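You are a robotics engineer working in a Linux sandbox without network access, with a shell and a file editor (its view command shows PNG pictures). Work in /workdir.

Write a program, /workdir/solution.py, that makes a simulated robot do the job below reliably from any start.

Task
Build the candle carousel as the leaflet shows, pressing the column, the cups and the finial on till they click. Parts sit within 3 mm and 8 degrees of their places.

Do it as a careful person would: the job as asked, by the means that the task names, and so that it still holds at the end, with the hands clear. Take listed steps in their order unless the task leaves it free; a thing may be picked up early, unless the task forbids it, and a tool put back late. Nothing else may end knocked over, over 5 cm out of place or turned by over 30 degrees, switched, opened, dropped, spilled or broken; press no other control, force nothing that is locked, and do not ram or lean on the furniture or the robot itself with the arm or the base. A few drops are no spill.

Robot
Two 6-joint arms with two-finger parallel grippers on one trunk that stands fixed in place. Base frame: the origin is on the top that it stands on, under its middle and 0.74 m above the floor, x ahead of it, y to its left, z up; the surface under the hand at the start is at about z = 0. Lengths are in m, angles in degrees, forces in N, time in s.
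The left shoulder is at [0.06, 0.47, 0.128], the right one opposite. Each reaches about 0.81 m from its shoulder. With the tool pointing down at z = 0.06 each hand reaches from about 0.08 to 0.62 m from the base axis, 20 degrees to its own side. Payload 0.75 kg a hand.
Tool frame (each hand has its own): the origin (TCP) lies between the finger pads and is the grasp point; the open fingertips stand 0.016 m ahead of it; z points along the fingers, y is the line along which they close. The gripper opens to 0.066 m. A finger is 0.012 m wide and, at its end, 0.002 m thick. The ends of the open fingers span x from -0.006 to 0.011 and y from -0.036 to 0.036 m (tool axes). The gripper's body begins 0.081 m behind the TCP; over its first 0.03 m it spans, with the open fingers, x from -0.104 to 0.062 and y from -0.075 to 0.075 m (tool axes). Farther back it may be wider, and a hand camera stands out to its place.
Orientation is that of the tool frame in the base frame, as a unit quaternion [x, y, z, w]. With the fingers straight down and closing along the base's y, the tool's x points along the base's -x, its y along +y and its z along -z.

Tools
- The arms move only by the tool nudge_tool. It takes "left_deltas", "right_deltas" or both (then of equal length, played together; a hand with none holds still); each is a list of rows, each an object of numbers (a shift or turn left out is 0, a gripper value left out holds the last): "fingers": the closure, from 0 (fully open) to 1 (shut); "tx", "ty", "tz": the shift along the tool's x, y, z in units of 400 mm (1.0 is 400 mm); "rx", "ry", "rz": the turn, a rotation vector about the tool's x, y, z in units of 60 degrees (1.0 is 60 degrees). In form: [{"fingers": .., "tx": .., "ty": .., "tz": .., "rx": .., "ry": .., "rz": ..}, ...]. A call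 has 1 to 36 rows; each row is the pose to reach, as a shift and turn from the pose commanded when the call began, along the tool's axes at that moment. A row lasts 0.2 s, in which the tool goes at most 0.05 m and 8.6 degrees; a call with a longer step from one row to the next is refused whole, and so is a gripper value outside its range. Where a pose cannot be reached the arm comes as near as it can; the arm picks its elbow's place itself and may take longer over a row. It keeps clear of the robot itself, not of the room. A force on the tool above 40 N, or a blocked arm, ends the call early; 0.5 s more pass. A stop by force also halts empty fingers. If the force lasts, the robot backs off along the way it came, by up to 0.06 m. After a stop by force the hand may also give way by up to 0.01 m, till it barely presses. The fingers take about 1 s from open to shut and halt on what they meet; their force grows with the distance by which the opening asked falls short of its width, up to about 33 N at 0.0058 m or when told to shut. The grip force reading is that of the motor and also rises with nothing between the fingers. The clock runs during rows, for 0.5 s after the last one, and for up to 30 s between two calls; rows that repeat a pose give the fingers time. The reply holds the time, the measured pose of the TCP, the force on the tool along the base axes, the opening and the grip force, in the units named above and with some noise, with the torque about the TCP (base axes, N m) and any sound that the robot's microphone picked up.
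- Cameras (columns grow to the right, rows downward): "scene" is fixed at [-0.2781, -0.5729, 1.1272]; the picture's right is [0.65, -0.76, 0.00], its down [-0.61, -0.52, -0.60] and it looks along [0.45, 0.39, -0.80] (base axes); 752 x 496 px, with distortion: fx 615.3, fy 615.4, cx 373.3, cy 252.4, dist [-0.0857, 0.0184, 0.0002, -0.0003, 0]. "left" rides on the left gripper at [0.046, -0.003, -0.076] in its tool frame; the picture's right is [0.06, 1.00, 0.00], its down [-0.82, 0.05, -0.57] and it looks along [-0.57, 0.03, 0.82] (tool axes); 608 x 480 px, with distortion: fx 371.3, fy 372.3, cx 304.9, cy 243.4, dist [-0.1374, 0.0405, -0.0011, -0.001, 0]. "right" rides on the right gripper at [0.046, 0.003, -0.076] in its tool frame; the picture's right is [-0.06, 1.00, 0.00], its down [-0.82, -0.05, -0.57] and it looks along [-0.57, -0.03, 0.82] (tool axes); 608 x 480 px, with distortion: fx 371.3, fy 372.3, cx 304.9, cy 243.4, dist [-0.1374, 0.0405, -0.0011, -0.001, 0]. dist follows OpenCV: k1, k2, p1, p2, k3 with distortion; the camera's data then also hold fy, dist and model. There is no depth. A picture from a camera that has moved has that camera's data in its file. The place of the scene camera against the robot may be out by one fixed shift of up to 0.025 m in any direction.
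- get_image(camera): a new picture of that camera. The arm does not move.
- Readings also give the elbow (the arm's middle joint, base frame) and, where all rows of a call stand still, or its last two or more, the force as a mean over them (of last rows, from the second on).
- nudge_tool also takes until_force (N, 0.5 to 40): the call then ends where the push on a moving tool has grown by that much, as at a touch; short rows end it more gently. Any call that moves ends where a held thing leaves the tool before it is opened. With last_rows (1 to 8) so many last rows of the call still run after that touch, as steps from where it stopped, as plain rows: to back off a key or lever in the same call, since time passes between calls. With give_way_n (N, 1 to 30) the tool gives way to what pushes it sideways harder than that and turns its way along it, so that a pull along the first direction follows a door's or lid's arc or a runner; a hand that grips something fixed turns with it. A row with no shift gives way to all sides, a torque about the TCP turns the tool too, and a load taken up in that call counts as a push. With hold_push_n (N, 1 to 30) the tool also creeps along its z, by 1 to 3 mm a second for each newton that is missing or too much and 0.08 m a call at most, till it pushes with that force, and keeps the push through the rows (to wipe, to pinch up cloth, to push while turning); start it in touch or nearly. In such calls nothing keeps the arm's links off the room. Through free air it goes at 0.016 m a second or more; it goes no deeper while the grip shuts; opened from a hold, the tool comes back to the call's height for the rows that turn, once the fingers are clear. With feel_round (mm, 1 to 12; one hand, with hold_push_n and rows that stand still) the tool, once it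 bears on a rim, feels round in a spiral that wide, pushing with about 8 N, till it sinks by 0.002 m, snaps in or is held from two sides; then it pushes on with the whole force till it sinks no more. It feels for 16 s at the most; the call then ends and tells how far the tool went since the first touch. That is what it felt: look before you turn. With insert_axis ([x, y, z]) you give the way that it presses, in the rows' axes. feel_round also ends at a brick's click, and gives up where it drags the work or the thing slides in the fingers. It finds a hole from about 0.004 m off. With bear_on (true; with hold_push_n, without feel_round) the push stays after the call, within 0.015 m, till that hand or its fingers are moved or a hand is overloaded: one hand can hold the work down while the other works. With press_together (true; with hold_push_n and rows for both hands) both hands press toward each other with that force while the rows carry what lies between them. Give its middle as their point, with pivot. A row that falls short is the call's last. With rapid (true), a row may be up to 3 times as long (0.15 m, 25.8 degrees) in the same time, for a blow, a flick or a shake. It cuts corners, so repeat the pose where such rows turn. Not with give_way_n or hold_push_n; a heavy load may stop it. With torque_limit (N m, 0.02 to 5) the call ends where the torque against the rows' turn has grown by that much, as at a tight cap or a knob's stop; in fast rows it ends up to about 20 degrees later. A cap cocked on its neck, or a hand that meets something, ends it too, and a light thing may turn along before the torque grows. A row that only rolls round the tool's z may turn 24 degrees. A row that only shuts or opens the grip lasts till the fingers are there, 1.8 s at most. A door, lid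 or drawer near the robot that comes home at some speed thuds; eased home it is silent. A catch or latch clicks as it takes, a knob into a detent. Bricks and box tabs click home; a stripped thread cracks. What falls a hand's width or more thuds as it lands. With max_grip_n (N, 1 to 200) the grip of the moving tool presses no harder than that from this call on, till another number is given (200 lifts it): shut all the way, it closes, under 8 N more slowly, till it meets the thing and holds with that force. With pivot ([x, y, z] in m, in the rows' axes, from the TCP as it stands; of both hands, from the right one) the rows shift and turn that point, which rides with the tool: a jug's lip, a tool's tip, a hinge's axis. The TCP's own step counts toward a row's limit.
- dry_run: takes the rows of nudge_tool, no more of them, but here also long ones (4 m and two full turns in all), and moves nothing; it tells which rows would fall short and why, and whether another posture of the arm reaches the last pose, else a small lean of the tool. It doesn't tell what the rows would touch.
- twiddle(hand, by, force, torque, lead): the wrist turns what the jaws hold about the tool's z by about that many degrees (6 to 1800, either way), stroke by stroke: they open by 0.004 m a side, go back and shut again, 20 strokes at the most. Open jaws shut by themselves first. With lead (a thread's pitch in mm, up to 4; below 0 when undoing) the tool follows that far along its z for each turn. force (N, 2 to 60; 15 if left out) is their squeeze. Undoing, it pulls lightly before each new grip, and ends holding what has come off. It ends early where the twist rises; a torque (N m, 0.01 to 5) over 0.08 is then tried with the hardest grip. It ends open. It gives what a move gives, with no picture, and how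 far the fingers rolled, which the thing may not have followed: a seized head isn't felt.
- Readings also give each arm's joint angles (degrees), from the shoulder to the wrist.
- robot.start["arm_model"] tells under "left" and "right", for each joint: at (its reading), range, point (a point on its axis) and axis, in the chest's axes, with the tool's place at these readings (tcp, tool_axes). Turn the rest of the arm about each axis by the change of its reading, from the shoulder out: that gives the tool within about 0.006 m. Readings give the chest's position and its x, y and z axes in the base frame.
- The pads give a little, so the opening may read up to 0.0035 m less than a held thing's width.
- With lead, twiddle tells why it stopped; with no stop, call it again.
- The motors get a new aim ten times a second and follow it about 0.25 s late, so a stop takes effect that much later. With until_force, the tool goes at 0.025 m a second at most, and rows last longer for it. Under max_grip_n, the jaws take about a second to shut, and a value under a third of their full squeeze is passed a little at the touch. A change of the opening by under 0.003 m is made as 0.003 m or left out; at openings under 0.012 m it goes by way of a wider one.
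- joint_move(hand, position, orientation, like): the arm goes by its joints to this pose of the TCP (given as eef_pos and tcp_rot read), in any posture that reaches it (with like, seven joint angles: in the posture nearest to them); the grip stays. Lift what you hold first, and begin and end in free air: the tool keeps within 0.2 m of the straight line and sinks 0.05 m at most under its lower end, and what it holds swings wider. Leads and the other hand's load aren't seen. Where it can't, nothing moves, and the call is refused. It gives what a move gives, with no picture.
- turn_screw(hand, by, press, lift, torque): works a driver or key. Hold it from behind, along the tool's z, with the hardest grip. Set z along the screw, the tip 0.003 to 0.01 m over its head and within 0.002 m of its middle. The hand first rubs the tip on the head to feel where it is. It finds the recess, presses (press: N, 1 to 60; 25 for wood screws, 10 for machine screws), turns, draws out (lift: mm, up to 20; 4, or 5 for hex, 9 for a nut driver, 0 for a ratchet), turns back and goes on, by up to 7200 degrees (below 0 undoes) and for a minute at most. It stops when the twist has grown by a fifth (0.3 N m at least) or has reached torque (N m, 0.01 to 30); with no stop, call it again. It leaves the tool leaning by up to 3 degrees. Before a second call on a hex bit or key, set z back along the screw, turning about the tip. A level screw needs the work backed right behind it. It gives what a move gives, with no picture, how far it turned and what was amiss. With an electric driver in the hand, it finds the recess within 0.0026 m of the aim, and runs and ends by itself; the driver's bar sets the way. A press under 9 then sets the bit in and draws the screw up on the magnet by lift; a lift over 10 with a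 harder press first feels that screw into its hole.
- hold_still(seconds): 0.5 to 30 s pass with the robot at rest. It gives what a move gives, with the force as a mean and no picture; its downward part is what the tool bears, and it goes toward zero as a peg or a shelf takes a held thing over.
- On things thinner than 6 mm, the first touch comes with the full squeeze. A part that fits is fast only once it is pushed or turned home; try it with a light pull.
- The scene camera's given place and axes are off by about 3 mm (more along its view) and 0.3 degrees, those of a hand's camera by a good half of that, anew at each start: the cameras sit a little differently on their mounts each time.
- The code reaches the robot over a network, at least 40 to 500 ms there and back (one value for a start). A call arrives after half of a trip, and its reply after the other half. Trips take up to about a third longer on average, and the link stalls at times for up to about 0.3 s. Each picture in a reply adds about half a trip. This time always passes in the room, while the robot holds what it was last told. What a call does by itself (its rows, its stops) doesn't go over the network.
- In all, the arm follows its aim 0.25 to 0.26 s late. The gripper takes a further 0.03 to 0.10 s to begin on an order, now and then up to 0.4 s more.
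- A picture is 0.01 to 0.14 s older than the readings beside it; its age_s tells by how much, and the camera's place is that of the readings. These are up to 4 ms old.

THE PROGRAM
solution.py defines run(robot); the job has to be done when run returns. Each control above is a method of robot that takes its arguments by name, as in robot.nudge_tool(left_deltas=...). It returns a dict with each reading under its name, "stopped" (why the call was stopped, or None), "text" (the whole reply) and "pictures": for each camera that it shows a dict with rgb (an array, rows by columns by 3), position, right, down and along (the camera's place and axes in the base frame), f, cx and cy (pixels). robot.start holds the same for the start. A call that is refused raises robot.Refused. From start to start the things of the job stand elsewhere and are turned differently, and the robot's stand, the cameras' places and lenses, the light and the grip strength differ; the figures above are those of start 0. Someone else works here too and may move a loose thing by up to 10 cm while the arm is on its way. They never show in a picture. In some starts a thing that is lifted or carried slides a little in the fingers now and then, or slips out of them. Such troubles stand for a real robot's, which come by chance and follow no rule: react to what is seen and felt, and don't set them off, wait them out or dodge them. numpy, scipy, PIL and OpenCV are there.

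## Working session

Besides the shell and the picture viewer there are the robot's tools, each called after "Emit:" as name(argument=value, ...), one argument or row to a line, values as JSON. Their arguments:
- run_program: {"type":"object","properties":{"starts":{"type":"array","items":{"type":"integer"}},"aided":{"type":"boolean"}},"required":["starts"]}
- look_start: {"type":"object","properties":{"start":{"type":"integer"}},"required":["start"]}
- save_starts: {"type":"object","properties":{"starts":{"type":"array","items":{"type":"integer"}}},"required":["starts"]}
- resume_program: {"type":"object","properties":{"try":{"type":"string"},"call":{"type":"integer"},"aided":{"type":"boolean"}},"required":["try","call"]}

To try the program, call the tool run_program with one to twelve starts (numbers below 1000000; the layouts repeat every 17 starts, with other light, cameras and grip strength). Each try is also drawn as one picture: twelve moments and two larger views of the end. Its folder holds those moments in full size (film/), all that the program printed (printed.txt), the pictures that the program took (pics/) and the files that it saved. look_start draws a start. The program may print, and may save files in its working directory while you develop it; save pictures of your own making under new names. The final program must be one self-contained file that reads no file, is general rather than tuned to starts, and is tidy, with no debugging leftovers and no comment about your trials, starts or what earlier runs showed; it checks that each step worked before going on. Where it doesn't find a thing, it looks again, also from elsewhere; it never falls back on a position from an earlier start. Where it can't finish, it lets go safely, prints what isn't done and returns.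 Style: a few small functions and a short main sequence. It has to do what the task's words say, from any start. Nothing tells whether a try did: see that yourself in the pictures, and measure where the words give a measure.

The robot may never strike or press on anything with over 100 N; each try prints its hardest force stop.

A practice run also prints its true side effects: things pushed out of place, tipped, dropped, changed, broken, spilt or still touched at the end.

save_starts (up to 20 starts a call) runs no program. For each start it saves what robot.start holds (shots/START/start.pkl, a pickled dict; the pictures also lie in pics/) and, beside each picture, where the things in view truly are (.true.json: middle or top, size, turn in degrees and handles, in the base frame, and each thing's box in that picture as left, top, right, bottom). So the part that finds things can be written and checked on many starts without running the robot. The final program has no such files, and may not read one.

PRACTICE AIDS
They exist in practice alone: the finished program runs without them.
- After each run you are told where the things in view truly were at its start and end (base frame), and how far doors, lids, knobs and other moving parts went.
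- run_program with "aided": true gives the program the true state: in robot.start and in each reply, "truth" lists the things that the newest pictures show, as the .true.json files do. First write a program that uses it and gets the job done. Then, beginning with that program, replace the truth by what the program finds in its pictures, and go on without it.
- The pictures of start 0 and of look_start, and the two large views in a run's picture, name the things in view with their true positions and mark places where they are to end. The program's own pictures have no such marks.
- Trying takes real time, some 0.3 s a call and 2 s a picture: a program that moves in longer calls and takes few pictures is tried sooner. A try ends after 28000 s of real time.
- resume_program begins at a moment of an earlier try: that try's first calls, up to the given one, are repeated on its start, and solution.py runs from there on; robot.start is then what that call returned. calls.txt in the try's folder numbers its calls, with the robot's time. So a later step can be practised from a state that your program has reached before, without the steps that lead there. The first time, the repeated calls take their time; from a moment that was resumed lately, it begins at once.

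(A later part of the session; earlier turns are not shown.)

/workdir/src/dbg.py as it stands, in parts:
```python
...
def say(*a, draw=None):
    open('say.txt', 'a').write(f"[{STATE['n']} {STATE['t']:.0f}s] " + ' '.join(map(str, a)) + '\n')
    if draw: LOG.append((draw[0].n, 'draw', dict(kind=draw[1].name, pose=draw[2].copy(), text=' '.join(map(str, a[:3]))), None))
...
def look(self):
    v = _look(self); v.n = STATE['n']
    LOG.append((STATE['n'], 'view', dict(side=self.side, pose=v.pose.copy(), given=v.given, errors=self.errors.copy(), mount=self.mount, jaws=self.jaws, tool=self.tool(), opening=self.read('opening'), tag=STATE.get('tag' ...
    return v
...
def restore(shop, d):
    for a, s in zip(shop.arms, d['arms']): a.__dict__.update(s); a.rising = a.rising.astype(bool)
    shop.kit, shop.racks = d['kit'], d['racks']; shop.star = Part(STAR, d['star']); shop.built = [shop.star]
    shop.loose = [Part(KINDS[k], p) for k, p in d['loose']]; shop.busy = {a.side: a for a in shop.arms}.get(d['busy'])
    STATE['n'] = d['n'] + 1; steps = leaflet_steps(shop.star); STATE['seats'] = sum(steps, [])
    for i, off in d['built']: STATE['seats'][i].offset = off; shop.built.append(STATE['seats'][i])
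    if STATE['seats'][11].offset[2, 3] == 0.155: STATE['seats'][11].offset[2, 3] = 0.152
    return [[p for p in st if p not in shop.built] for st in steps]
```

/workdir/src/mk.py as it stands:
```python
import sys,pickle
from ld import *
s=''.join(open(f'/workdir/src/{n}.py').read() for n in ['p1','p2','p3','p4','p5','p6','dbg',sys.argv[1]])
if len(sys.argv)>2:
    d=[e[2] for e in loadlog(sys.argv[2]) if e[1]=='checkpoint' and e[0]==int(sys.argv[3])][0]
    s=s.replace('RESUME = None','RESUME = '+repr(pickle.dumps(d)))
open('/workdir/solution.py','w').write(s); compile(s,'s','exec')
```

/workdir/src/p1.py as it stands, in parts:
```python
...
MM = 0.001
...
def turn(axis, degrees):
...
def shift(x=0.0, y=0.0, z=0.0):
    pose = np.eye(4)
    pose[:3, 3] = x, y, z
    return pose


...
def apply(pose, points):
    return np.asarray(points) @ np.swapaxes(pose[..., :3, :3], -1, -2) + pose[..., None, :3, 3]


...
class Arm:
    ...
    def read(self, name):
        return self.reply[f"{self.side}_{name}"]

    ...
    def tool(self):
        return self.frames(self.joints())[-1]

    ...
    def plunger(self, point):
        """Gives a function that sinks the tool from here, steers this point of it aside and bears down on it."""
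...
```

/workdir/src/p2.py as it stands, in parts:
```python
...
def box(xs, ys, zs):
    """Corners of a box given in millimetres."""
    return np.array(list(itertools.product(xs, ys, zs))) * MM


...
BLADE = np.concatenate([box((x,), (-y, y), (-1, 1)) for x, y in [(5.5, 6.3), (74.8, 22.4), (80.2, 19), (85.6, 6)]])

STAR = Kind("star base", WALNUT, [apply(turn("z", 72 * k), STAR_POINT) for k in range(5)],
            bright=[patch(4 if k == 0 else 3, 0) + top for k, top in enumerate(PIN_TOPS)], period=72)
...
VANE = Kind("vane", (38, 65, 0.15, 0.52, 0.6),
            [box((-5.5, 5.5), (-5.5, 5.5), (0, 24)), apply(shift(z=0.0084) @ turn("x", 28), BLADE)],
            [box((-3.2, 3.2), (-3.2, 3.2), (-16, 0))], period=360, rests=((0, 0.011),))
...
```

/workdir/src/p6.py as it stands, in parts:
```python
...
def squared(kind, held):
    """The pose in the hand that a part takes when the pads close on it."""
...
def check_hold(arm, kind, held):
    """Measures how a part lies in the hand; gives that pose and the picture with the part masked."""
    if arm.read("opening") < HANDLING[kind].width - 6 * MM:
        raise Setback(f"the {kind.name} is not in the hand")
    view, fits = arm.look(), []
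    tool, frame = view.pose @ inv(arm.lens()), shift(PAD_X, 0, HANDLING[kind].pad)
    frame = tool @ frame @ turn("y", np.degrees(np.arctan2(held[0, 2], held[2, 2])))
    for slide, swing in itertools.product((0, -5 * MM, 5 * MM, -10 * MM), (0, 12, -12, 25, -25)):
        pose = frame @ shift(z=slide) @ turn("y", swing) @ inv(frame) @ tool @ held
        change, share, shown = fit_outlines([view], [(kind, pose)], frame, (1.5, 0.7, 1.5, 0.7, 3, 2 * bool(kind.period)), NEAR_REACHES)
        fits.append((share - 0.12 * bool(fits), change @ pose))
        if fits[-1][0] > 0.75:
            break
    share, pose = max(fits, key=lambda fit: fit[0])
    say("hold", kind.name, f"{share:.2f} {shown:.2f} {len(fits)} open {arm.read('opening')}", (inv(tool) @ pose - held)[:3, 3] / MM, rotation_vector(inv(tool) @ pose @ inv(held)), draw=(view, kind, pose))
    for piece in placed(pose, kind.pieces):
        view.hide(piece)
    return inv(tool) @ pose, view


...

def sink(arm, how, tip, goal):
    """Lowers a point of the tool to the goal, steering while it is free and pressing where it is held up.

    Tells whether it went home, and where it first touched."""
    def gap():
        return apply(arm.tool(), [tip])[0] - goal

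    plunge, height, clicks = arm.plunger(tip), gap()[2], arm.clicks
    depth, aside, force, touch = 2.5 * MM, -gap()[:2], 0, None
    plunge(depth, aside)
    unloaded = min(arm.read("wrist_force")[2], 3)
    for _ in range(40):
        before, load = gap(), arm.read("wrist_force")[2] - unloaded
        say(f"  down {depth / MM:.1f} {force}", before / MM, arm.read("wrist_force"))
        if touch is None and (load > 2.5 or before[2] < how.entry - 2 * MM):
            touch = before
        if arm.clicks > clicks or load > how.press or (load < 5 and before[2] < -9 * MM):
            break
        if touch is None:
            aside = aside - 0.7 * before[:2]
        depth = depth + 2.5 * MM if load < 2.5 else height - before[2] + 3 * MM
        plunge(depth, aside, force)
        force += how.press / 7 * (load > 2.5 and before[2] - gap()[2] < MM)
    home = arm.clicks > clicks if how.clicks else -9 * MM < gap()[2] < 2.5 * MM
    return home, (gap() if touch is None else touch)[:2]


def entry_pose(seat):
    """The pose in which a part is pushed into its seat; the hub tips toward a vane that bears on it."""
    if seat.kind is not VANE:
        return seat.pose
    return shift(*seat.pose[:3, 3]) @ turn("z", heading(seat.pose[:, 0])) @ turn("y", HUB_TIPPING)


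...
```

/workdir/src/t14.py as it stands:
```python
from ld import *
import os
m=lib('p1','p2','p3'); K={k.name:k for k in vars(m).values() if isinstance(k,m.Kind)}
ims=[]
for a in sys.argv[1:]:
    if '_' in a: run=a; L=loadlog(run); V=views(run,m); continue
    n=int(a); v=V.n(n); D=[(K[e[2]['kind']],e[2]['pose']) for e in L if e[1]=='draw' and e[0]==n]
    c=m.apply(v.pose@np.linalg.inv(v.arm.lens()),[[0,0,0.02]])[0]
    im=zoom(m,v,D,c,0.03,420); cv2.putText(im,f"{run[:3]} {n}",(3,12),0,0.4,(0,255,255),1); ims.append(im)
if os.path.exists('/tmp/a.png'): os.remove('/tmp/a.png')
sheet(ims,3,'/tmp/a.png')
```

```bash
cd /workdir/src; sed -n '/^\[620 /,/^\[641 /p;/^\[714 /,/^\[782 /p' ../runs/015_start0/say.txt | grep -E "down|hover|touch" | cut -d']' -f2- | cut -c1-70 | tr -s ' ' | paste - - -
```

```text
 hover [0. 0.] [0.4 0.6 8.8] 0 [ 72.1 20. 62.6 -21.9 73.2 -13	 down 2.5 0 [-1. 0.7 19.6] [1.7, -4.8, 0.9]	 down 5.0 0.0 [-0. 0.4 19.2] [0.6, -3.5, 1.7]
 down 7.5 0.0 [ 0.1 0.5 15.8] [1.1, -3.7, 1.9]	 down 10.0 0.0 [ 0.1 0.5 14.2] [1.0, -4.0, 1.9]	 down 12.5 0.0 [ 1. -0.5 7.9] [2.0, -5.8, 0.9]
 down 15.0 0.0 [ 0.8 -0.7 6.8] [1.6, -4.7, 1.6]	 down 17.5 0.0 [ 0.8 -0.9 5.6] [1.5, -4.7, 1.3]	 down 20.0 0.0 [ 0.7 -0.9 3.9] [2.4, -4.3, 0.9]
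 down 22.5 0.0 [ 0.6 -0.6 0.2] [1.7, -4.9, 2.0]	 down 25.0 0.0 [ 1.2 -0.8 -0.5] [2.4, -5.7, 2.8]	 down 27.5 0.0 [ 1.4 -0.5 -0.5] [2.8, -6.7, 3.1]
 down 30.0 0.0 [ 1.5 -0.7 -0.4] [2.1, -4.2, 5.1]	 down 28.2 1.1428571428571428 [ 1.4 -0.6 -0.4] [1.3, -3.1, 3.6]	 down 28.2 2.2857142857142856 [ 1.4 -0.4 -0.4] [2.2, -4.4, 3.8]
 down 28.2 3.4285714285714284 [ 1.5 -0.4 -0.4] [1.8, -5.1, 6.3]	 down 28.2 4.571428571428571 [ 1.5 -0.3 -0.4] [1.9, -4.8, 6.1]	 down 28.2 5.7142857142857135 [ 1.4 0.2 -0.6] [1.8, -1.6, 3.1]
 down 30.7 5.7142857142857135 [ 1.5 0.2 -0.7] [1.2, -3.5, 6.8]	 down 28.5 6.857142857142856 [ 1.5 0.9 -0.7] [1.5, -1.1, 3.6]	 down 28.5 7.999999999999998 [ 1.5 1. -0.7] [2.0, -1.5, 6.4]
 down 28.5 9.14285714285714 [ 1.7 0.9 -0.7] [0.8, -2.4, 10.7]	 hover [0. 0.] [-0.9 -0.2 8.5] 2 [ 45.1 32.9 40.9 29. 98.4 111.1	 down 2.5 0 [-1.3 -0.6 24. ] [3.0, 1.6, 1.0]
 down 5.0 0.0 [ 0.9 -0.1 18.7] [5.8, 6.4, 3.7]	 down 8.8 0.0 [ 1.4 0.2 14.7] [5.5, 5.6, 2.4]	 down 11.3 0.0 [ 1.5 0.5 14.4] [5.8, 4.9, 4.2]
 down 13.1 1.1428571428571428 [ 1.4 0.6 14.2] [4.5, 5.1, 5.0]	 down 13.3 2.2857142857142856 [ 1.4 0.5 14.2] [0.4, -1.5, 1.2]	 down 15.8 2.2857142857142856 [ 1.5 0.5 14. ] [5.4, 4.3, 7.9]
 down 13.5 3.4285714285714284 [ 0.9 0.1 14. ] [1.0, 0.9, 3.3]	 down 16.0 3.4285714285714284 [ 0.8 -0.3 14. ] [1.9, 1.2, 5.2]	 down 13.5 4.571428571428571 [ 0.3 -1.8 14. ] [-2.0, -3.0, -1.6]
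 down 16.0 4.571428571428571 [ 0.5 -1.3 13.8] [4.1, 2.7, 8.8]	 down 13.7 5.7142857142857135 [ 0.3 -1.4 13.9] [0.6, 0.3, 4.9]	 down 13.6 6.857142857142856 [ 0.3 -1.4 13.8] [3.8, 1.9, 7.4]
 down 13.7 7.999999999999998 [ 0.4 -1.6 13.8] [-0.6, -1.0, 5.4]	 down 13.7 9.14285714285714 [ 0.6 -1.5 13.7] [1.6, 1.7, 8.4]	 down 13.7 10.285714285714283 [ 0.8 -2.1 13.7] [-3.6, -3.5, 6.1]
 down 13.8 11.428571428571425 [ 0.9 -2.1 13.7] [-0.5, -0.8, 6.8]	 down 13.8 12.571428571428568 [ 0.9 -2.2 13.7] [-1.0, -0.6, 9.0]	 down 13.8 13.71428571428571 [ 1.1 -2.3 13.7] [-1.0, -1.3, 9.9]
 touch False [ 0.9 -0.1]	 hover [0. 0.] [ 0.2 -0.8 5.9] 3 [ 45.4 30.8 44.1 26.8 95.9 115.5	 down 2.5 0 [ 0.9 0.1 21. ] [5.8, 5.3, 3.7]
 down 5.0 0.0 [ 0.7 0. 20.5] [4.5, 4.1, 2.5]	 down 7.5 0.0 [-0.1 -0.5 15.9] [6.0, 4.8, 2.3]	 down 10.0 0.0 [-0.2 -0.2 15. ] [4.8, 3.9, 2.3]
 down 12.5 0.0 [ 0.3 -0.1 12. ] [5.8, 5.0, 3.3]	 down 15.0 0.0 [ 0.2 0.2 11.9] [4.8, 5.3, 3.7]	 down 17.5 0.0 [-0.2 0.4 11.8] [6.3, 3.9, 5.5]
 down 13.1 0.0 [-2. -1.5 12.2] [-1.3, -1.0, -1.1]	 down 15.6 0.0 [-1.8 -1.3 12.4] [2.1, 1.8, 0.8]	 down 18.1 0.0 [-1.5 -0.8 12.1] [4.6, 4.1, 4.3]
 down 20.6 0.0 [-1.6 -0.6 12.1] [5.0, 4.6, 6.8]	 down 12.7 1.1428571428571428 [-4. -3.3 16.6] [-3.6, -3.5, -2.6]	 down 15.2 1.1428571428571428 [-3.3 -2.3 12.3] [4.6, 3.9, 4.6]
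 down 17.7 1.1428571428571428 [-3.5 -2.1 12.3] [3.8, 3.6, 6.1]	 down 12.6 2.2857142857142856 [-4.6 -3.6 16.9] [-4.3, -3.0, -3.0]	 down 15.1 2.2857142857142856 [-3.3 -3.7 14.2] [-2.1, -1.7, -1.1]
 down 17.6 2.2857142857142856 [-1.8 -2.4 14.3] [1.0, 0.1, 1.9]	 down 20.1 2.2857142857142856 [-2. -1.7 12. ] [4.1, 3.2, 7.9]	 down 12.9 3.4285714285714284 [-3.1 -3.7 14.7] [-3.9, -4.2, -1.6]
 down 15.4 3.4285714285714284 [-2. -2.5 14.9] [-0.5, -0.4, 0.9]	 down 17.9 3.4285714285714284 [-1.3 -2. 12.2] [2.1, 1.3, 4.2]	 down 20.4 3.4285714285714284 [-1.9 -0.7 12.2] [2.8, 2.3, 9.1]
 down 12.6 4.571428571428571 [-2.6 -3.1 14.2] [-4.1, -4.8, -3.5]	 down 15.1 4.571428571428571 [-1.7 -3.2 13.8] [-1.0, -1.4, -0.4]	 down 17.6 4.571428571428571 [-1.8 -2.2 12.2] [2.7, 2.3, 8.4]
 down 12.6 5.7142857142857135 [-2.4 -3.5 12.5] [-3.7, -3.6, -1.0]	 down 15.1 5.7142857142857135 [-2.3 -2.4 12.2] [2.5, 1.4, 8.1]	 down 12.6 6.857142857142856 [-2.4 -2.3 12.2] [0.1, -0.3, 2.6]
 down 15.1 6.857142857142856 [-2.3 -2.3 12.2] [0.9, 0.2, 4.5]	 down 17.6 6.857142857142856 [-2.6 -2.2 12.3] [-2.3, -2.1, 3.3]	 down 20.1 6.857142857142856 [-2.4 -2.4 12.1] [-0.3, -0.5, 7.6]
 down 12.7 7.999999999999998 [-2.2 -3.1 12.1] [-2.3, -3.5, 0.9]	 down 15.2 7.999999999999998 [-2. -2.9 12. ] [0.3, -0.7, 7.0]	 down 12.8 9.14285714285714 [-2.1 -2.8 12. ] [-2.3, -2.9, 2.5]
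 down 15.3 9.14285714285714 [-2.2 -2.5 12.3] [-1.0, -1.9, 7.5]	 down 12.6 10.285714285714283 [-2.3 -2.7 12.3] [-3.4, -3.2, 2.2]	 down 15.1 10.285714285714283 [-2.1 -2.6 12.2] [0.9, 0.5, 9.2]
 down 12.7 11.428571428571425 [-2.3 -2.6 12.3] [-3.1, -3.4, 3.9]	 down 15.2 11.428571428571425 [-2. -2.4 12.2] [-1.8, -1.4, 9.9]	 down 12.7 12.571428571428568 [-2. -2.9 12.2] [-3.1, -3.0, 6.2]
 touch False [ 0.3 -0.1]		
```

```bash
cd /workdir/src; (grep -E "down|hover|touch|NOTE|MOVE" ../runs/010_start0/say.txt | sed -n '1,50p';  grep -E "down|hover|touch|NOTE|MOVE" ../runs/014_start0/say.txt | sed -n '/MOVE hub/,/touch/p') | cut -d']' -f2- | cut -c1-70 | tr -s ' ' | paste - - -
```

```text
 MOVE column left from [483. 137.7 34.6] t94.3@-167 y12.6 to [329.7 	 hover [ 0.1 0.2 17. ] 5 [42.3 50.9 49.7 67.4 91.5 78.7]	 down 12.5 [ 0.2 0.1 12. ] [-5.1, 4.8, 0.6]
 down 9.5 [ 0.1 0.5 10. ] [-5.2, 4.3, 1.3]	 down 6.5 [0.4 0.9 8.7] [-0.1, -1.1, 1.2]	 down 3.5 [0.2 1.2 4.8] [0.5, -0.8, 0.0]
 down 0.5 [0.8 1.5 2.8] [2.9, -2.1, 4.5]	 down -2.5 [2.3 1.3 2.4] [3.3, -3.8, 6.1]	 NOTE nudge_tool ['heard: snap']
 MOVE cup left from [ 168.7 -190.8 0.2] t0.3@152 y152.4 to [355.5 	 hover [-0.8 -1.3 9.5] 10 [ 63.2 21.2 95.8 -28.7 42.4 -122. ]	 down 6.5 [0.8 0.1 8.1] [-1.4, 2.0, 2.2]
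 down 3.5 [0.7 0.2 7.6] [-2.5, 3.1, 4.7]	 NOTE nudge_tool ['heard: snap']	 MOVE cup right from [ 182.6 -337.8 0. ] t0.4@-158 y-158.4 to [413.
 hover [-0. -0.1 9.6] 3 [44.8 43.8 52.6 14.9 82.1 93.2]	 down 6.5 [ 0.2 -0.4 7.9] [1.7, 1.2, 6.5]	 down 3.5 [ 0.1 -0.4 7.5] [1.6, -0.8, 7.7]
 down 0.5 [ 0.1 -0.4 7.5] [-0.4, -0.4, 8.4]	 NOTE nudge_tool ['heard: snap']	 MOVE cup right from [ 331. -382.1 12.8] t0.9@174 y173.6 to [261.3 
 hover [-0. 0.3 10.8] 2 [66.6 36.4 64.4 -0.1 78.7 65.4]	 down 6.5 [ 0.4 -0.5 7.4] [-0.6, 0.6, 3.0]	 down 3.5 [ 0.3 -0.4 6.4] [-1.1, -2.5, 5.1]
 down 0.5 [ 0.3 -0.4 5.9] [-1.9, -4.7, 7.3]	 NOTE nudge_tool ['heard: snap']	 MOVE cup right from [ 252.9 -218.5 12.2] t0.4@157 y157.2 to [262. 
 hover [0.1 0.1 9.8] 4 [ 62.6 18.1 94.8 -0.5 67.2 -151.8]	 down 6.5 [-0.8 0.5 7.7] [-0.2, -2.4, 1.9]	 down 3.5 [-1. 0.6 6.8] [-0.2, -3.1, 6.2]
 down 0.5 [-1.1 0.6 6.4] [0.1, -3.4, 9.6]	 NOTE nudge_tool ['heard: snap']	 MOVE cup right from [ 373.9 -209.9 12.7] t0.1@88 y87.8 to [ 355.5 -
 hover [-0.3 -0.2 10.1] 9 [ 50.2 25. 84.2 -0.9 71.5 -18.6]	 down 6.5 [ 0. -0.9 7.6] [3.4, 2.4, 3.1]	 down 3.5 [ 0. -0.9 7.2] [-2.0, -3.4, 4.3]
 down 0.5 [-0.1 -0.9 7.1] [0.0, -2.3, 8.6]	 NOTE nudge_tool ['heard: snap']	 MOVE candle right from [303.9 147.1 19.7] t0.4@159 y159.4 to [ 355.7
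 MOVE hub right from [ 470.7 -174.2 13.1] t0.6@126 y0.1 to [329.3 -3	 hover [0. 0.] [-0.2 -0.5 26.7] 2 [ 63. 23.5 53.6 -11.2 92.7 	 down 3.0 [-0.2 -0.9 24.7] [2.8, 5.2, 3.8]
 down 5.5 [-0.2 -0.9 24.8] [1.6, 5.6, 5.2]	 hover [0. 0.] [ 0.4 -0. 29.8] 2 [ 63. 23.7 52.7 -11.3 93.5 	 down 3.0 [ 0.7 0.5 23.8] [3.9, 7.4, 2.9]
 down 5.5 [ 0.7 0.6 23.9] [3.7, 5.8, 3.6]	 down 8.0 [ 0.7 0.7 23.7] [3.3, 6.6, 4.6]	 hover [0. 0.] [-0.6 0.3 28.1] 1 [ 62.7 23.2 53.8 -10.8 92.3 
 down 3.0 [-0.3 1.1 22.3] [3.5, 6.0, 1.3]	 down 5.5 [-0.6 1.6 20.6] [4.3, 6.0, 2.1]	 down 8.0 [-0.8 1.9 19.5] [3.4, 5.0, 2.4]
 down 10.5 [-0.9 2.1 15.2] [3.6, 5.7, 2.0]	 down 13.0 [-0.8 2.2 12.2] [5.2, 6.5, 1.5]	 down 15.5 [-0.9 2.2 9.6] [4.4, 6.6, 2.4]
 down 18.0 [-0.7 2.2 6.9] [3.5, 6.1, 2.0]	 down 20.5 [-0.8 2.1 4.2] [3.6, 6.4, 2.7]	 down 23.0 [-0.6 2.1 2.5] [4.0, 7.1, 1.5]
 down 25.5 [-0.8 2.3 0.1] [4.7, 7.2, 2.6]	 down 28.0 [-0.9 2.4 -0.2] [5.3, 8.1, 2.8]	 down 30.5 [-0.9 2.4 -2.4] [4.9, 7.4, 1.9]
 down 33.0 [-0.8 2.5 -3.4] [5.5, 8.6, 4.7]	 MOVE vane left from [403.2 261.3 39. ] t3.1@-31 y0.2 to [301.8 -24.2	 hover [0. 0.] [ 0.2 -0.3 18.2] 2 [ 71.8 21.3 61.3 -21.2 74.4 
 down 3.0 [ 0.4 -0.6 15.7] [0.7, -2.5, 1.4]	 down 5.5 [ 0. -1.2 13.5] [2.9, -5.1, 3.6]	 down 8.0 [-0.8 -1.2 11.8] [1.4, -4.3, 1.8]
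 down 10.5 [-1. -1.1 10.2] [1.7, -5.0, 1.4]	 down 13.0 [-1. -0.9 7. ] [2.7, -4.4, 3.1]	 down 15.5 [-0.4 -1.4 3.5] [1.8, -5.5, 1.0]
 down 18.0 [-0.5 -1.1 0.3] [2.3, -4.4, 2.3]	 down 20.5 [-0.8 -0.9 0.1] [1.8, -5.0, 4.4]	 MOVE vane left from [402.9 323.4 39.3] t3.6@-33 y0.2 to [328.6 -8.4
 hover [0. 0.] [-0.3 -0.3 18.1] 4 [ 54. 18.4 66.1 18.6 69.2 137.8	 down 3.0 [-0.9 -0.7 13.8] [2.2, -4.6, 1.9]	 down 5.5 [-1. -0.7 12.6] [2.4, -3.3, 1.5]
 down 8.0 [-0.4 0.3 7.2] [2.9, -4.3, 1.5]	 down 10.5 [-0.8 0.4 4. ] [2.3, -5.3, 1.0]	 down 13.0 [-0.3 0.3 1.6] [3.6, -4.6, 1.5]
 down 15.5 [-0.8 0.2 0.9] [2.8, -3.0, 2.5]	 down 18.0 [-0.7 0.3 0.8] [1.7, -3.4, 1.5]	 down 20.5 [-0.7 0.2 0.8] [2.6, -3.6, 4.4]
 MOVE vane right from [ 406.3 -277.4 38.8] t2.6@-24 y0.1 to [355.9 -	 hover [0. 0.] [-0. 0.1 19.7] 5 [ 46.1 29. 48.4 26.8 92. 111.5	 down 3.0 [ 0.1 0.1 16.5] [5.4, 5.2, 2.0]
 down 5.5 [ 0.9 0.5 14.9] [4.7, 6.1, 2.5]	 down 8.0 [ 1. 0.5 14.7] [4.9, 5.9, 3.6]	 down 10.5 [ 1.1 0.5 14.5] [4.4, 5.4, 5.8]
 hover [0. 0.] [-0.7 -0.3 19.8] 5 [ 45.9 29.1 48.2 27.2 92.3 111.6	 down 3.0 [-0.3 -0.3 19.8] [2.5, 3.1, 2.4]	 down 5.5 [-0.1 0.2 15.7] [4.8, 5.7, 3.8]
 down 8.0 [ 0.7 0.6 14.9] [5.2, 4.7, 3.9]	 down 10.5 [ 0.8 0.6 14.7] [5.7, 6.1, 4.5]	 hover [0. 0.] [-0.1 -0.4 20.3] 1 [ 45.9 29.2 48. 27.3 92.4 111.5
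 down 3.0 [ 0. -0.3 18.8] [4.6, 5.4, 2.8]	 down 5.5 [ 0.8 0.1 16.8] [4.5, 4.2, 2.1]	 down 8.0 [ 1.2 0.6 14.5] [4.2, 4.8, 4.0]
 down 10.5 [ 1.1 0.7 14.4] [4.4, 4.3, 3.7]	 down 13.0 [ 1.4 1. 14.2] [5.4, 5.2, 6.0]	 hover [0. 0.] [ 0.1 0. 18.8] 2 [ 45.9 29. 48.6 27.3 91.9 111.3
 down 3.0 [ 0.6 0.4 14.9] [5.9, 5.0, 3.4]	 down 5.5 [ 0.8 0.7 14.8] [4.5, 5.4, 4.7]	 hover [-0.5 0. ] [-0.4 -0.4 18.1] 2 [ 46. 29.3 48.2 27. 92.3 1
 down 3.0 [ 0.5 0.1 14.9] [4.6, 4.6, 1.9]	 down 5.5 [ 0.6 0.5 14.6] [4.7, 5.7, 4.3]	 hover [-0.5 -0.5] [-0.4 -0. 20.4] 1 [ 46.2 28. 50. 26.5 90.5 1
 down 3.0 [ 0.7 0.5 18.3] [3.9, 4.5, 2.3]	 down 5.5 [ 0.8 0.8 14.5] [4.9, 4.7, 3.3]	 down 8.0 [ 1.3 0.9 13.9] [5.4, 4.9, 4.8]
 hover [-0.5 -0.5] [ 0.1 -0.4 18.4] 1 [ 46. 28.5 49.5 26.9 91. 1	 down 3.0 [ 1.2 0.2 18.4] [3.4, 4.3, 2.2]	 down 5.5 [ 1.4 0.5 13.3] [3.3, 4.2, 2.3]
 down 8.0 [1.5 0.5 8.2] [6.4, 6.1, 2.6]	 down 10.5 [1.3 0.3 6.5] [6.5, 5.8, 1.8]	 down 13.0 [ 1.2 -0.3 4.2] [5.8, 6.8, 3.0]
 down 15.5 [ 1.1 -0.5 3.8] [6.2, 5.5, 4.6]	 MOVE vane right from [ 406.6 -339.2 39.2] t2.9@-26 y-0.1 to [354.3 	 hover [0. 0.] [-0.5 0.4 17.8] 4 [55.1 23.6 52.3 -1. 91.3 -2.8]
 down 3.0 [-0.4 1.3 15.8] [4.3, 5.5, 2.8]	 down 5.5 [-0.4 1.7 13.9] [3.5, 5.7, 3.0]	 down 8.0 [-0.5 1.6 13.4] [3.8, 5.9, 3.7]
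 down 10.5 [-0.2 2. 13.1] [3.3, 4.7, 4.6]	 hover [0. 0.] [-0.1 -0.7 19.6] 3 [55. 25. 49.6 -0.8 93.9 -2.9]	 down 3.0 [ 0.1 0.6 19.1] [2.3, 3.8, 1.4]
 down 5.5 [-0.1 0.1 13.3] [4.8, 5.9, 2.9]	 down 8.0 [-0. 1. 13.1] [3.5, 5.6, 3.4]	 down 10.5 [ 0.3 1.2 12.6] [3.6, 5.5, 4.1]
 hover [0. 0.] [ 0.2 0.6 20.3] 2 [54.9 24.8 49.9 -0.8 93.3 -3. ]	 down 3.0 [ 0.1 1.2 15.8] [3.0, 5.5, 1.8]	 down 5.5 [ 0.3 1.4 13.8] [4.0, 4.7, 2.6]
 down 8.0 [ 0.1 1. 12.7] [3.6, 5.1, 4.0]	 down 10.5 [ 0.2 1.2 12.6] [3.8, 4.1, 3.2]	 down 13.0 [ 0.3 1.5 12.4] [3.8, 4.8, 5.3]
 hover [0. 0.] [-0.7 0.1 21. ] 6 [55. 26.1 47.4 -0.7 95.5 -2.9]	 down 3.0 [-0.9 1.2 17.4] [3.8, 5.5, 2.9]	 down 5.5 [-0.6 1.4 15.3] [4.5, 5.3, 2.9]
 down 8.0 [-0.5 2. 14. ] [3.7, 5.9, 2.6]	 down 10.5 [-0.5 2. 13.9] [3.1, 4.8, 4.6]	 hover [0. 0.] [-0.5 -0.4 19. ] 2 [55. 23.6 51.9 -0.8 91.8 -3.2]
 down 3.0 [-0.3 -0.5 15.7] [5.0, 5.5, 3.2]	 down 5.5 [-0.5 0.4 13.5] [3.2, 5.8, 3.0]	 down 8.0 [-0.5 0.2 13.2] [4.0, 5.7, 3.1]
 down 10.5 [-0.3 0.6 12.6] [3.3, 4.4, 4.2]	 hover [ 0. -0.5] [-0.5 -0.7 20.4] 2 [54.9 23.6 51.8 -0.6 91.9 -3.2]	 down 3.0 [-0.6 0.5 17.1] [2.4, 5.6, 3.4]
 down 5.5 [-0.5 0.9 12.9] [3.9, 6.5, 1.8]	 down 8.0 [-0.4 0.6 12.7] [3.9, 4.8, 3.3]	 down 10.5 [ 0. 1.1 12.3] [4.2, 4.9, 5.1]
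 hover [ 0. -0.5] [ 0.1 -1.1 20.3] 1 [54.8 23.7 51.6 -0.7 92.1 -3.4]	 down 3.0 [-0.3 0. 15. ] [2.8, 5.5, 2.8]	 down 5.5 [-0.1 -0.1 12.9] [4.1, 5.2, 2.9]
 down 8.0 [-0. -0.3 12.5] [4.1, 4.8, 3.5]	 down 10.5 [ 0. -0.1 12.2] [3.3, 3.6, 3.7]	 down 13.0 [ 0.4 -0.4 11.7] [3.7, 4.8, 6.4]
 hover [-1. -0.5] [-1.4 0. 19.7] 5 [55.2 23.4 52.2 -1. 91.4 -3.1]	 down 3.0 [-1.4 0.7 15.7] [3.9, 5.3, 1.8]	 down 5.5 [-1.5 1.5 13.8] [3.5, 5.5, 2.9]
 down 8.0 [-1.4 1.2 13.6] [2.5, 5.4, 3.8]	 down 10.5 [-1.4 0.7 13.4] [3.4, 4.7, 4.4]	 hover [-0.5 -1. ] [-0.5 -0.3 20.3] 3 [54.8 23.7 51.5 -0.4 92.2 -3.2]
 down 3.0 [-0.6 0.7 17.3] [3.2, 5.1, 2.2]	 down 5.5 [-0.8 1.2 13.8] [3.6, 5.2, 3.0]	 down 8.0 [-0.6 1.4 12.9] [2.7, 5.2, 4.1]
 hover [-0.5 -1. ] [-0.3 -0.3 19. ] 2 [54.9 24. 51.2 -0.8 92.5 -3.3]	 down 3.0 [-0.6 0.8 13.3] [4.4, 6.3, 3.5]	 down 5.5 [-0.7 0.5 13. ] [3.0, 3.4, 2.4]
 down 8.0 [-0.2 1.4 12.7] [3.3, 4.0, 4.7]	 hover [-0.5 -1. ] [-0.7 -1.6 20.6] 4 [55. 24.3 50.4 -0.8 93.4 -3.4]	 down 3.0 [-0.7 -1.3 17.9] [3.7, 5.0, 2.3]
 down 5.5 [-0.8 -0.6 14. ] [3.0, 5.7, 2.1]	 down 8.0 [-0.7 -0.8 12.8] [4.2, 5.2, 3.5]	 down 10.5 [-0.6 -0.9 12.6] [4.0, 5.1, 4.0]
 down 13.0 [-0.4 -1.1 12.2] [3.7, 4.3, 5.0]	 hover [1.5 0. ] [ 1.5 0.5 17.5] 3 [54.8 24.5 50.7 -0.9 92.8 -3.5]	 down 3.0 [ 1.3 1. 13.4] [4.2, 4.7, 2.1]
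 down 5.5 [ 1.2 0.3 12. ] [4.0, 5.1, 2.4]	 down 8.0 [1.2 0.3 6.9] [3.6, 6.2, 2.7]	 down 10.5 [1.2 0.9 4.2] [4.1, 5.3, 2.6]
 down 13.0 [0.9 1.4 3.1] [3.2, 5.0, 1.9]	 down 15.5 [0.9 1. 0.3] [3.6, 5.8, 2.1]	 down 18.0 [ 0.9 1.1 -1. ] [4.2, 5.7, 2.5]
 down 20.5 [ 0.9 1.4 -1.6] [4.5, 5.3, 3.3]	 down 23.0 [ 0.8 1.5 -2. ] [3.9, 5.2, 4.7]	 MOVE vane right from [ 407. -401.3 39.2] t2.8@-22 y0.0 to [327.1 -
 hover [0. 0.] [ 0.2 0.2 19.6] 1 [ 52.8 17.5 62. 7.7 90.5 146.9	 down 3.0 [ 0.1 0.4 17.1] [2.8, 2.5, 1.6]	 down 5.5 [ 0.2 0.3 13.1] [2.8, 3.6, 4.0]
 down 8.0 [ 0.1 0.4 13.1] [1.8, 3.0, 5.4]	 hover [ 0. -0.5] [ 0.1 -0.3 19.5] 0 [ 52.8 18.2 61. 7.8 91.6 1	 down 3.0 [-0.5 -0.1 13.7] [2.9, 3.7, 2.3]
 down 5.5 [-0.4 -0.7 13.2] [2.7, 4.1, 2.2]	 down 8.0 [-0.2 -0.8 13.2] [3.0, 3.9, 5.0]	 hover [-1. 0.5] [-1.3 0.3 20. ] 0 [ 52.7 18.3 60.8 8. 91.4 1
 down 3.0 [-1.2 0.4 14. ] [3.1, 3.9, 2.2]	 down 5.5 [-1.3 0.6 11.3] [3.5, 4.5, 3.2]	 down 8.0 [-1.6 0.7 10.8] [3.5, 5.0, 2.9]
 down 10.5 [-2. 0.5 9.9] [3.0, 5.3, 4.7]	 hover [ 1. -0.5] [ 1.2 0.1 20. ] 1 [ 52.7 17.6 61.8 7.8 90.9 1	 down 3.0 [ 1.7 -0.1 15.3] [2.8, 4.2, 2.6]
 down 5.5 [ 1.5 0.3 13.1] [2.3, 3.6, 4.1]	 hover [-0.5 1. ] [-0.7 0.5 19.4] 0 [ 52.7 18.4 60.7 8. 91.8 1	 down 3.0 [-1.3 0.3 11.1] [4.3, 4.9, 2.8]
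 down 5.5 [-1.3 0.1 10.9] [4.1, 5.1, 4.0]	 down 8.0 [-1.5 0.2 10.7] [2.6, 4.5, 3.5]	 down 10.5 [-1.9 0.1 9.3] [1.9, 3.0, 1.0]
 down 13.0 [-1.8 0.2 9.2] [2.4, 3.8, 2.0]	 down 15.5 [-1.9 0.7 8. ] [3.6, 4.5, 6.4]	 hover [ 1. -1.] [ 0.8 -1.2 19.7] 1 [ 52.9 18.1 60.9 7.6 92. 146
 down 3.0 [ 0.5 -1.1 13.1] [2.9, 3.9, 2.4]	 down 5.5 [-0.4 -1. 11.3] [2.6, 5.7, 2.5]	 down 8.0 [-1.4 -0.5 10.5] [4.3, 5.3, 4.3]
 hover [ 1. -1.] [ 1.4 -1. 18.9] 2 [ 52.8 18.4 60.7 7.7 92.4 147	 down 3.0 [ 0.7 -0.6 16.7] [2.9, 1.5, 1.5]	 down 5.5 [ 0.3 -0.9 12.5] [2.0, 3.3, 2.3]
 down 8.0 [-1.2 -0.5 10.7] [3.3, 5.0, 5.0]	 hover [ 1. -1.] [ 0.7 -1. 18.8] 2 [ 52.9 17.9 61.5 7.7 91.4 147	 down 3.0 [ 0.9 -1.7 12.4] [2.3, 3.5, 4.3]
 hover [0. 1.5] [-0.1 1.4 18. ] 2 [ 52.7 19.6 58.8 7.7 93.6 146	 down 3.0 [-0.2 1.5 12.5] [2.3, 4.6, 4.9]	 hover [ 0.5 -0.5] [ 0.6 0.1 18.5] 2 [ 52.8 18.8 59.9 7.6 92.8 1
 down 3.0 [ 0.6 -0.6 11.8] [2.4, 3.6, 1.1]	 down 5.5 [-0.9 -0.6 10.7] [3.2, 4.5, 3.3]	 down 8.0 [-1.1 -0.5 10.2] [2.6, 4.0, 5.8]
 hover [ 1. -0.5] [ 0.9 -0.8 17.3] 3 [ 52.5 18.1 61.4 8.2 91.6 1	 down 3.0 [-0. -1.1 11.3] [3.9, 4.4, 3.8]	 down 5.5 [-0.4 -1.1 10.9] [3.1, 3.9, 5.1]
 hover [ 1. -0.5] [ 0.7 -0.5 18.6] 2 [ 52.8 18.3 60.7 7.6 92.1 1	 down 3.0 [ 0.4 -1.1 11.5] [3.3, 5.4, 3.7]	 down 5.5 [ 0.4 -1.3 11.5] [4.0, 5.7, 4.2]
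 hover [1. 1.5] [ 1.1 1.9 19.8] 5 [ 52.5 18.7 59.9 7.7 92.6 147	 down 3.0 [ 1.3 1.4 12.2] [3.8, 3.6, 2.1]	 down 5.5 [ 1.3 1.4 12.3] [2.6, 3.4, 3.2]
 down 8.0 [ 1.2 1.5 12.2] [3.1, 3.7, 4.9]	 hover [ 1.5 -0.5] [ 1.1 -0.1 18.4] 3 [ 52.9 17.9 61.4 7.3 91.5 1	 down 3.0 [ 2. -1.5 12.2] [2.3, 4.5, 1.7]
 down 5.5 [ 2. -1.5 11.8] [2.4, 3.6, 2.5]	 down 8.0 [ 2.2 -1.6 11.8] [3.0, 2.6, 4.3]	 hover [ 1. -0.5] [ 1.4 0.1 20. ] 3 [ 52.8 18. 60.8 7.5 91.9 1
 down 3.0 [ 1.7 -0.6 12.8] [3.4, 4.3, 2.7]	 down 5.5 [ 1.3 -0.2 12.3] [3.6, 4.6, 4.9]	 hover [-1. 2.] [-1.7 2.4 19. ] 3 [ 52.8 18.9 59.7 7.5 92.2 147
 down 3.0 [-1. 1.8 13.3] [3.9, 3.6, 1.1]	 down 5.5 [-1. 1.9 12.3] [2.2, 3.6, 5.3]	
```

```bash
cd /workdir/src; python - <<'E'
s=open('p2.py').read()
a=s.index('BLADE ='); b=s.index('STAR = Kind')
s=s[:a]+'''BLADE = np.concatenate([box((x,), (-y, y), (-0.7, 0.7))
                        for x, y in [(5.5, 6.1), (73.6, 21.9), (79.1, 19.4), (83.2, 10.5), (85, 3.5)]])

'''+s[b:]
s=s.replace('box((-5.5, 5.5), (-5.5, 5.5), (0, 24)), apply(shift(z=0.0084) @ turn("x", 28), BLADE)','box((-5.5, 5.5), (-5.5, 5.5), (0, 22.7)), apply(shift(z=0.0075) @ turn("x", 30), BLADE)')
open('p2.py','w').write(s)
s=open('p6.py').read()
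s=s.replace('''    view, fits = arm.look(), []
''','''    view, fits, held = arm.look(), [], squared(kind, held)
''')
s=s.replace("(1.5, 0.7, 1.5, 0.7, 3, 2 * bool(kind.period))","(1.5, 0.2, 1.5, 0.7, 3, 1 * bool(kind.period))")
a=s.index('def sink('); b=s.index('def entry_pose')
s=s[:a]+'''def sink(arm, how, tip, goal):
    """Lowers a point of the tool to the goal, steering while it is free and pressing where it is held up.

    Tells whether it went home, and where it first touched."""
    def gap():
        return apply(arm.tool(), [tip])[0] - goal

    plunge, height, clicks = arm.plunger(tip), gap()[2], arm.clicks
    depth, aside, force, touch = 0, np.zeros(2), 0, None
    while arm.clicks == clicks and arm.read("wrist_force")[2] < how.press + 3 and gap()[2] > -9 * MM:
        held_up = depth - (height - gap()[2]) > 4.5 * MM
        if touch is None and (held_up or gap()[2] < how.entry - MM):
            touch = gap()[:2]
        if touch is None:
            aside -= 0.7 * gap()[:2]
        if held_up:
            force += how.press / 7
        else:
            depth += 2.5 * MM
        half_way = 1.5 * MM < gap()[2] < how.entry - 5.5 * MM
        if force > how.press * (1.5 if how.clicks else 1 if half_way else 0.35):
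            break
        plunge(depth, aside, force)
        say(f"  down {depth / MM:.1f} {force:.0f}", gap() / MM, arm.read("wrist_force"))
    home = arm.clicks > clicks if how.clicks else -9 * MM < gap()[2] < 2.5 * MM
    return home, gap()[:2] if touch is None else touch


'''+s[b:]
open('p6.py','w').write(s)
s=open('dbg.py').read()
s=s.replace("    shop.kit, shop.racks = d['kit']","""    if 'jaws' not in d['arms'][0]: shop.arms[0].jaws = shift(0.00005, 0.00055, 0); shop.arms[1].jaws = shift(0.00146, 0, 0.00058)
    shop.kit, shop.racks = d['kit']""")
open('dbg.py','w').write(s)
E
python mk.py x3 014_start0 597
```

```text
(no output)
```

Emit:
resume_program(
  try="014_start0",
  call=597,
  aided=true,
)

```text
start 0: the program ran to its end; ended at 1100 s after 173 calls; force stops 0; side effects: carousel vane is still touched; picture: runs/016_start0/film.png
truly, at the start (base frame, m): star base middle [0.337, -0.042, 0.03], turned -90.0 degrees; carousel candle middle [0.303, 0.321, 0.059], turned -90.0 degrees; carousel candle middle [0.303, 0.277, 0.059], turned -90.0 degrees; carousel candle middle [0.303, 0.233, 0.059], turned -90.0 degrees; carousel candle middle [0.303, 0.189, 0.059], turned -90.0 degrees; carousel candle middle [0.303, 0.145, 0.059], turned -90.0 degrees; fan hub middle [0.468, -0.177, 0.033], turned -90.0 degrees; fan vane middle [0.443, 0.32, 0.041], turned 0.0 degrees; fan vane middle [0.443, 0.258, 0.041], turned 0.0 degrees; fan vane middle [0.443, 0.196, 0.041], turned 0.0 degrees; fan vane middle [0.443, -0.28, 0.041], turned 0.0 degrees; fan vane middle [0.443, -0.342, 0.041], turned 0.0 degrees; fan vane middle [0.443, -0.404, 0.041], turned 0.0 degrees; centre column middle [0.394, 0.115, 0.027], turned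 -168.0 degrees; candle cup middle [0.166, -0.192, 0.015], turned 157.0 degrees; candle cup middle [0.371, -0.212, 0.027], turned 55.0 degrees
truly, at the end (base frame, m): star base middle [0.336, -0.042, 0.03], turned -90.0 degrees; carousel candle middle [0.354, 0.038, 0.086], turned -24.0 degrees; carousel candle middle [0.26, 0.009, 0.086], turned 18.0 degrees; carousel candle middle [0.259, -0.09, 0.086], turned -30.0 degrees; carousel candle middle [0.411, -0.042, 0.086], turned 156.0 degrees; carousel candle middle [0.352, -0.121, 0.086], turned -50.0 degrees; fan hub middle [0.327, -0.041, 0.207], turned 165.0 degrees; fan vane middle [0.259, -0.023, 0.204], turned 165.0 degrees; fan vane middle [0.313, 0.03, 0.219], turned 103.0 degrees; fan vane middle [0.444, 0.196, 0.041], turned 0.0 degrees; fan vane middle [0.443, -0.28, 0.041], turned 0.0 degrees; fan vane middle [0.443, -0.342, 0.041], turned 0.0 degrees; fan vane middle [0.443, -0.404, 0.041], turned 0.0 degrees; centre column middle [0.327, -0.042, 0.124], turned 40.0 degrees; candle cup middle [0.354, 0.038, 0.049], turned -126.0 degrees; candle cup middle [0.353, -0.122, 0.049], turned 37.0 degrees
```

```bash
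cd /workdir/src; grep -vE "down|refit|spy|grasp|closed" ../runs/016_start0/say.txt | cut -c1-170 | tail -42
```

```text
[672 1001s] touch False [-0.5 -0.6]
[675 1003s] hold vane 1.00 0.14 1 open 0.0098 [ 0.1 -0.1  0.4] [-0.2  0.7  0.6]
[675 1003s] host hub 0.85 0.48 [-0.3 -0.2 -0.1] [329.  -39.9 186.3] t3.1@117 y2.8 [84.8]
[683 1012s] hover [0. 0.] [-1.3  0.6  7.6] 8 [ 52.7  18.1  66.1  21.7  70.6 142.8]
[690 1019s] touch False [-0.6 -0.6]
[693 1021s] hold vane 0.97 0.14 1 open 0.0098 [-0.1 -0.1  0.1] [-0.2 -0.   0.6]
[693 1021s] host hub 0.83 0.46 [-0.  0. -0.] [328.9 -39.9 186.3] t2.9@103 y4.4 [83.4]
[695 1024s] hover [0.5 0.5] [ 0.2  0.3 10.3] 2 [ 54.5  18.3  64.4  16.7  71.3 147.5]
[703 1032s] touch False [ 0.3 -0.7]
[706 1035s] hold vane 0.94 0.14 1 open 0.0098 [-0.1 -0.1  0.1] [-0.1 -0.1  0.5]
[706 1035s] host hub 0.83 0.47 [ 0.1 -0.1  0. ] [329.  -40.  186.3] t3.0@107 y6.4 [83.5]
[708 1037s] hover [0. 1.] [-0.2 -1.1  7.5] 2 [ 54.9  16.8  67.5  16.4  68.1 149. ]
[715 1044s] touch False [-1.5 -1.7]
[718 1046s] hold vane 0.97 0.14 1 open 0.0098 [-0.1 -0.1  0.1] [-0.1 -0.1  0.4]
[718 1046s] host hub 0.81 0.47 [ 0.2  0.2 -0.2] [329.2 -39.8 186.1] t3.1@113 y11.4 [80.9]
[725 1054s] hover [0. 1.] [-0.5 -1.   6.9] 7 [ 56.7  15.6  69.3  12.6  66.  156.1]
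[732 1062s] touch False [-0.1 -1.2]
[735 1064s] hold vane 1.00 0.14 1 open 0.0098 [-0.1 -0.1  0.2] [-0.2 -0.   0.5]
[735 1064s] host hub 0.81 0.47 [-0.2 -0.   0.2] [329.  -39.8 186.3] t2.9@113 y13.7 [80.6]
[737 1066s] hover [0.  1.5] [-1.1 -0.3  9.5] 2 [ 56.9  15.6  68.6  12.   66.9 159. ]
[745 1074s] touch False [ 0.4 -0.1]
[748 1077s] hold vane 0.97 0.14 1 open 0.0098 [-0.1 -0.1  0.1] [-0.1 -0.1  0.5]
[748 1077s] host hub 0.85 0.43 [0.  0.6 0.4] [329.1 -39.2 186.7] t2.7@152 y12.2 [85.1]
[750 1079s] hover [-1.   1.5] [-0.7  0.2  8.8] 2 [ 57.7  15.4  68.6  10.   66.9 159.1]
[758 1088s] touch False [-0.3 -1.7]
[761 1090s] hold vane 0.94 0.14 1 open 0.0098 [ 0.3 -0.1  0.6] [-0.1  1.2  0.4]
[761 1090s] host hub 0.81 0.49 [-0.1 -0.6 -0.2] [328.9 -39.8 186.4] t2.9@127 y14.8 [81.4]
[762 1091s] hover [2.  0.5] [0.  0.2 9.3] 1 [ 57.2  15.3  69.   10.9  66.1 159.8]
[769 1099s] touch False [ 0.4 -0.4]
[770 1099s] Traceback (most recent call last):
  File "solution.py", line 1352, in run
    for seats in steps: fill(shop, seats)
                        ~~~~^^^^^^^^^^^^^
  File "solution.py", line 1272, in fill
    pose = fit(shop, arm, seat, take(shop, arm, part, grip))
  File "solution.py", line 1253, in fit
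    insert(shop, arm, seat, spin, held)
    ~~~~~~^^^^^^^^^^^^^^^^^^^^^^^^^^^^^
  File "solution.py", line 1232, in insert
    raise Setback(f"the {kind.name} does not go into its seat")
<run_path>.Setback: the vane does not go into its seat
```

```bash
cd /workdir/src; sed -n '/^\[6[0-9][0-9] /p' ../runs/016_start0/say.txt | grep -E "down|hover|touch|MOVE|placed" | cut -d']' -f2- | cut -c1-75 | tr -s ' ' | paste - - - | head -24; python t14.py 016_start0 675 718 761
```

```text
 hover [0. 0.] [-0.2 0.8 7.3] 2 [ 72.2 20. 62.8 -22.2 73.2 -135.	 down 2.5 0 [ 0.1 -0.2 20.8] [0.7, -3.0, 2.7]	 down 5.0 0 [-0.1 1.2 15.9] [0.5, -3.7, 1.6]
 down 7.5 0 [ 0.2 0.3 16.1] [0.0, -2.4, 0.6]	 down 10.0 0 [ 0.3 -0.5 15.5] [1.1, -3.0, 0.2]	 down 12.5 0 [ 0.1 -0.3 10.9] [1.9, -2.9, 2.0]
 down 15.0 0 [ 0.1 -0.2 9.4] [0.7, -4.2, 1.7]	 down 17.5 0 [0.4 0.4 3.4] [2.5, -4.8, 1.2]	 down 20.0 0 [0.4 0.1 2.4] [1.2, -4.7, 1.8]
 down 22.5 0 [ 0.8 -0.2 0.4] [1.6, -4.5, 3.4]	 down 25.0 0 [ 1.1 -0.3 0.3] [1.3, -4.5, 4.9]	 down 27.5 0 [ 1.1 -0.2 0.3] [0.8, -3.3, 6.2]
 down 30.0 0 [1.3 0.1 0.4] [1.4, -4.6, 6.7]	 down 30.0 1 [1.2 0.2 0.4] [1.8, -3.0, 7.3]	 down 30.0 2 [1.2 0. 0.5] [1.5, -3.0, 8.3]
 touch True [ 0.1 -0.3]	 placed vane 0.99 0.99 [ 0.6 -2.1 -0.1] [ 0.8 4.6 -2.8]	 MOVE vane left from [403.2 261.3 39. ] t3.1@-31 y0.2 to [328.8 -8.6 204.
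 hover [0. 0.] [-0.1 1. 8.9] 1 [ 52.9 19.9 62.3 20.2 73.7 139.3]	 down 2.5 0 [ 0.2 -0.5 24.6] [1.8, -1.9, 0.8]	 down 5.0 0 [ 0.4 -0.3 22.4] [2.0, -2.4, 1.2]
 down 7.5 0 [ 0.6 -0.3 17.9] [3.2, -3.1, 2.3]	 down 10.0 0 [ 1.1 -0.6 16.9] [3.1, -3.2, 3.2]	 down 12.5 0 [ 1. -0.7 16.7] [2.9, -4.5, 4.6]
 down 15.0 0 [-0.5 -0.6 16.7] [3.6, -6.2, 5.1]	 down 15.0 1 [-0.7 -0.7 16.7] [3.0, -4.9, 5.5]	 down 15.0 2 [-3.5 -0.1 16.6] [-1.3, -1.8, 1.4]
 touch False [-0.5 -0.6]	 hover [0. 0.] [-1.3 0.6 7.6] 8 [ 52.7 18.1 66.1 21.7 70.6 142.8]	 down 2.5 0 [ 0. -0.2 19.7] [2.5, -4.5, 1.4]
 down 5.0 0 [-0.6 -0.3 17.5] [1.3, -2.3, -0.6]	 down 7.5 0 [-0.5 -0.4 17.5] [3.5, -4.0, 2.6]	 down 10.0 0 [-0.5 -0.3 17.4] [2.8, -5.2, 3.7]
 down 12.5 0 [-0.6 -0.6 17.1] [2.8, -5.1, 4.8]	 down 12.5 1 [-0.8 -0.3 16.9] [1.3, -3.6, 3.1]	 down 12.5 2 [-1. -0.3 16.9] [1.1, -2.5, 3.9]
 touch False [-0.6 -0.6]	 hover [0.5 0.5] [ 0.2 0.3 10.3] 2 [ 54.5 18.3 64.4 16.7 71.3 147.5]	 down 2.5 0 [-0.2 -0.1 25.9] [0.9, -2.5, 1.9]
 down 5.0 0 [-0.8 0.6 20.9] [2.9, -3.5, 1.7]	 down 7.5 0 [ 0.7 -0.1 20. ] [1.9, -3.4, 0.5]	 down 10.0 0 [ 1. -0.7 17.3] [3.2, -4.9, 3.2]
```

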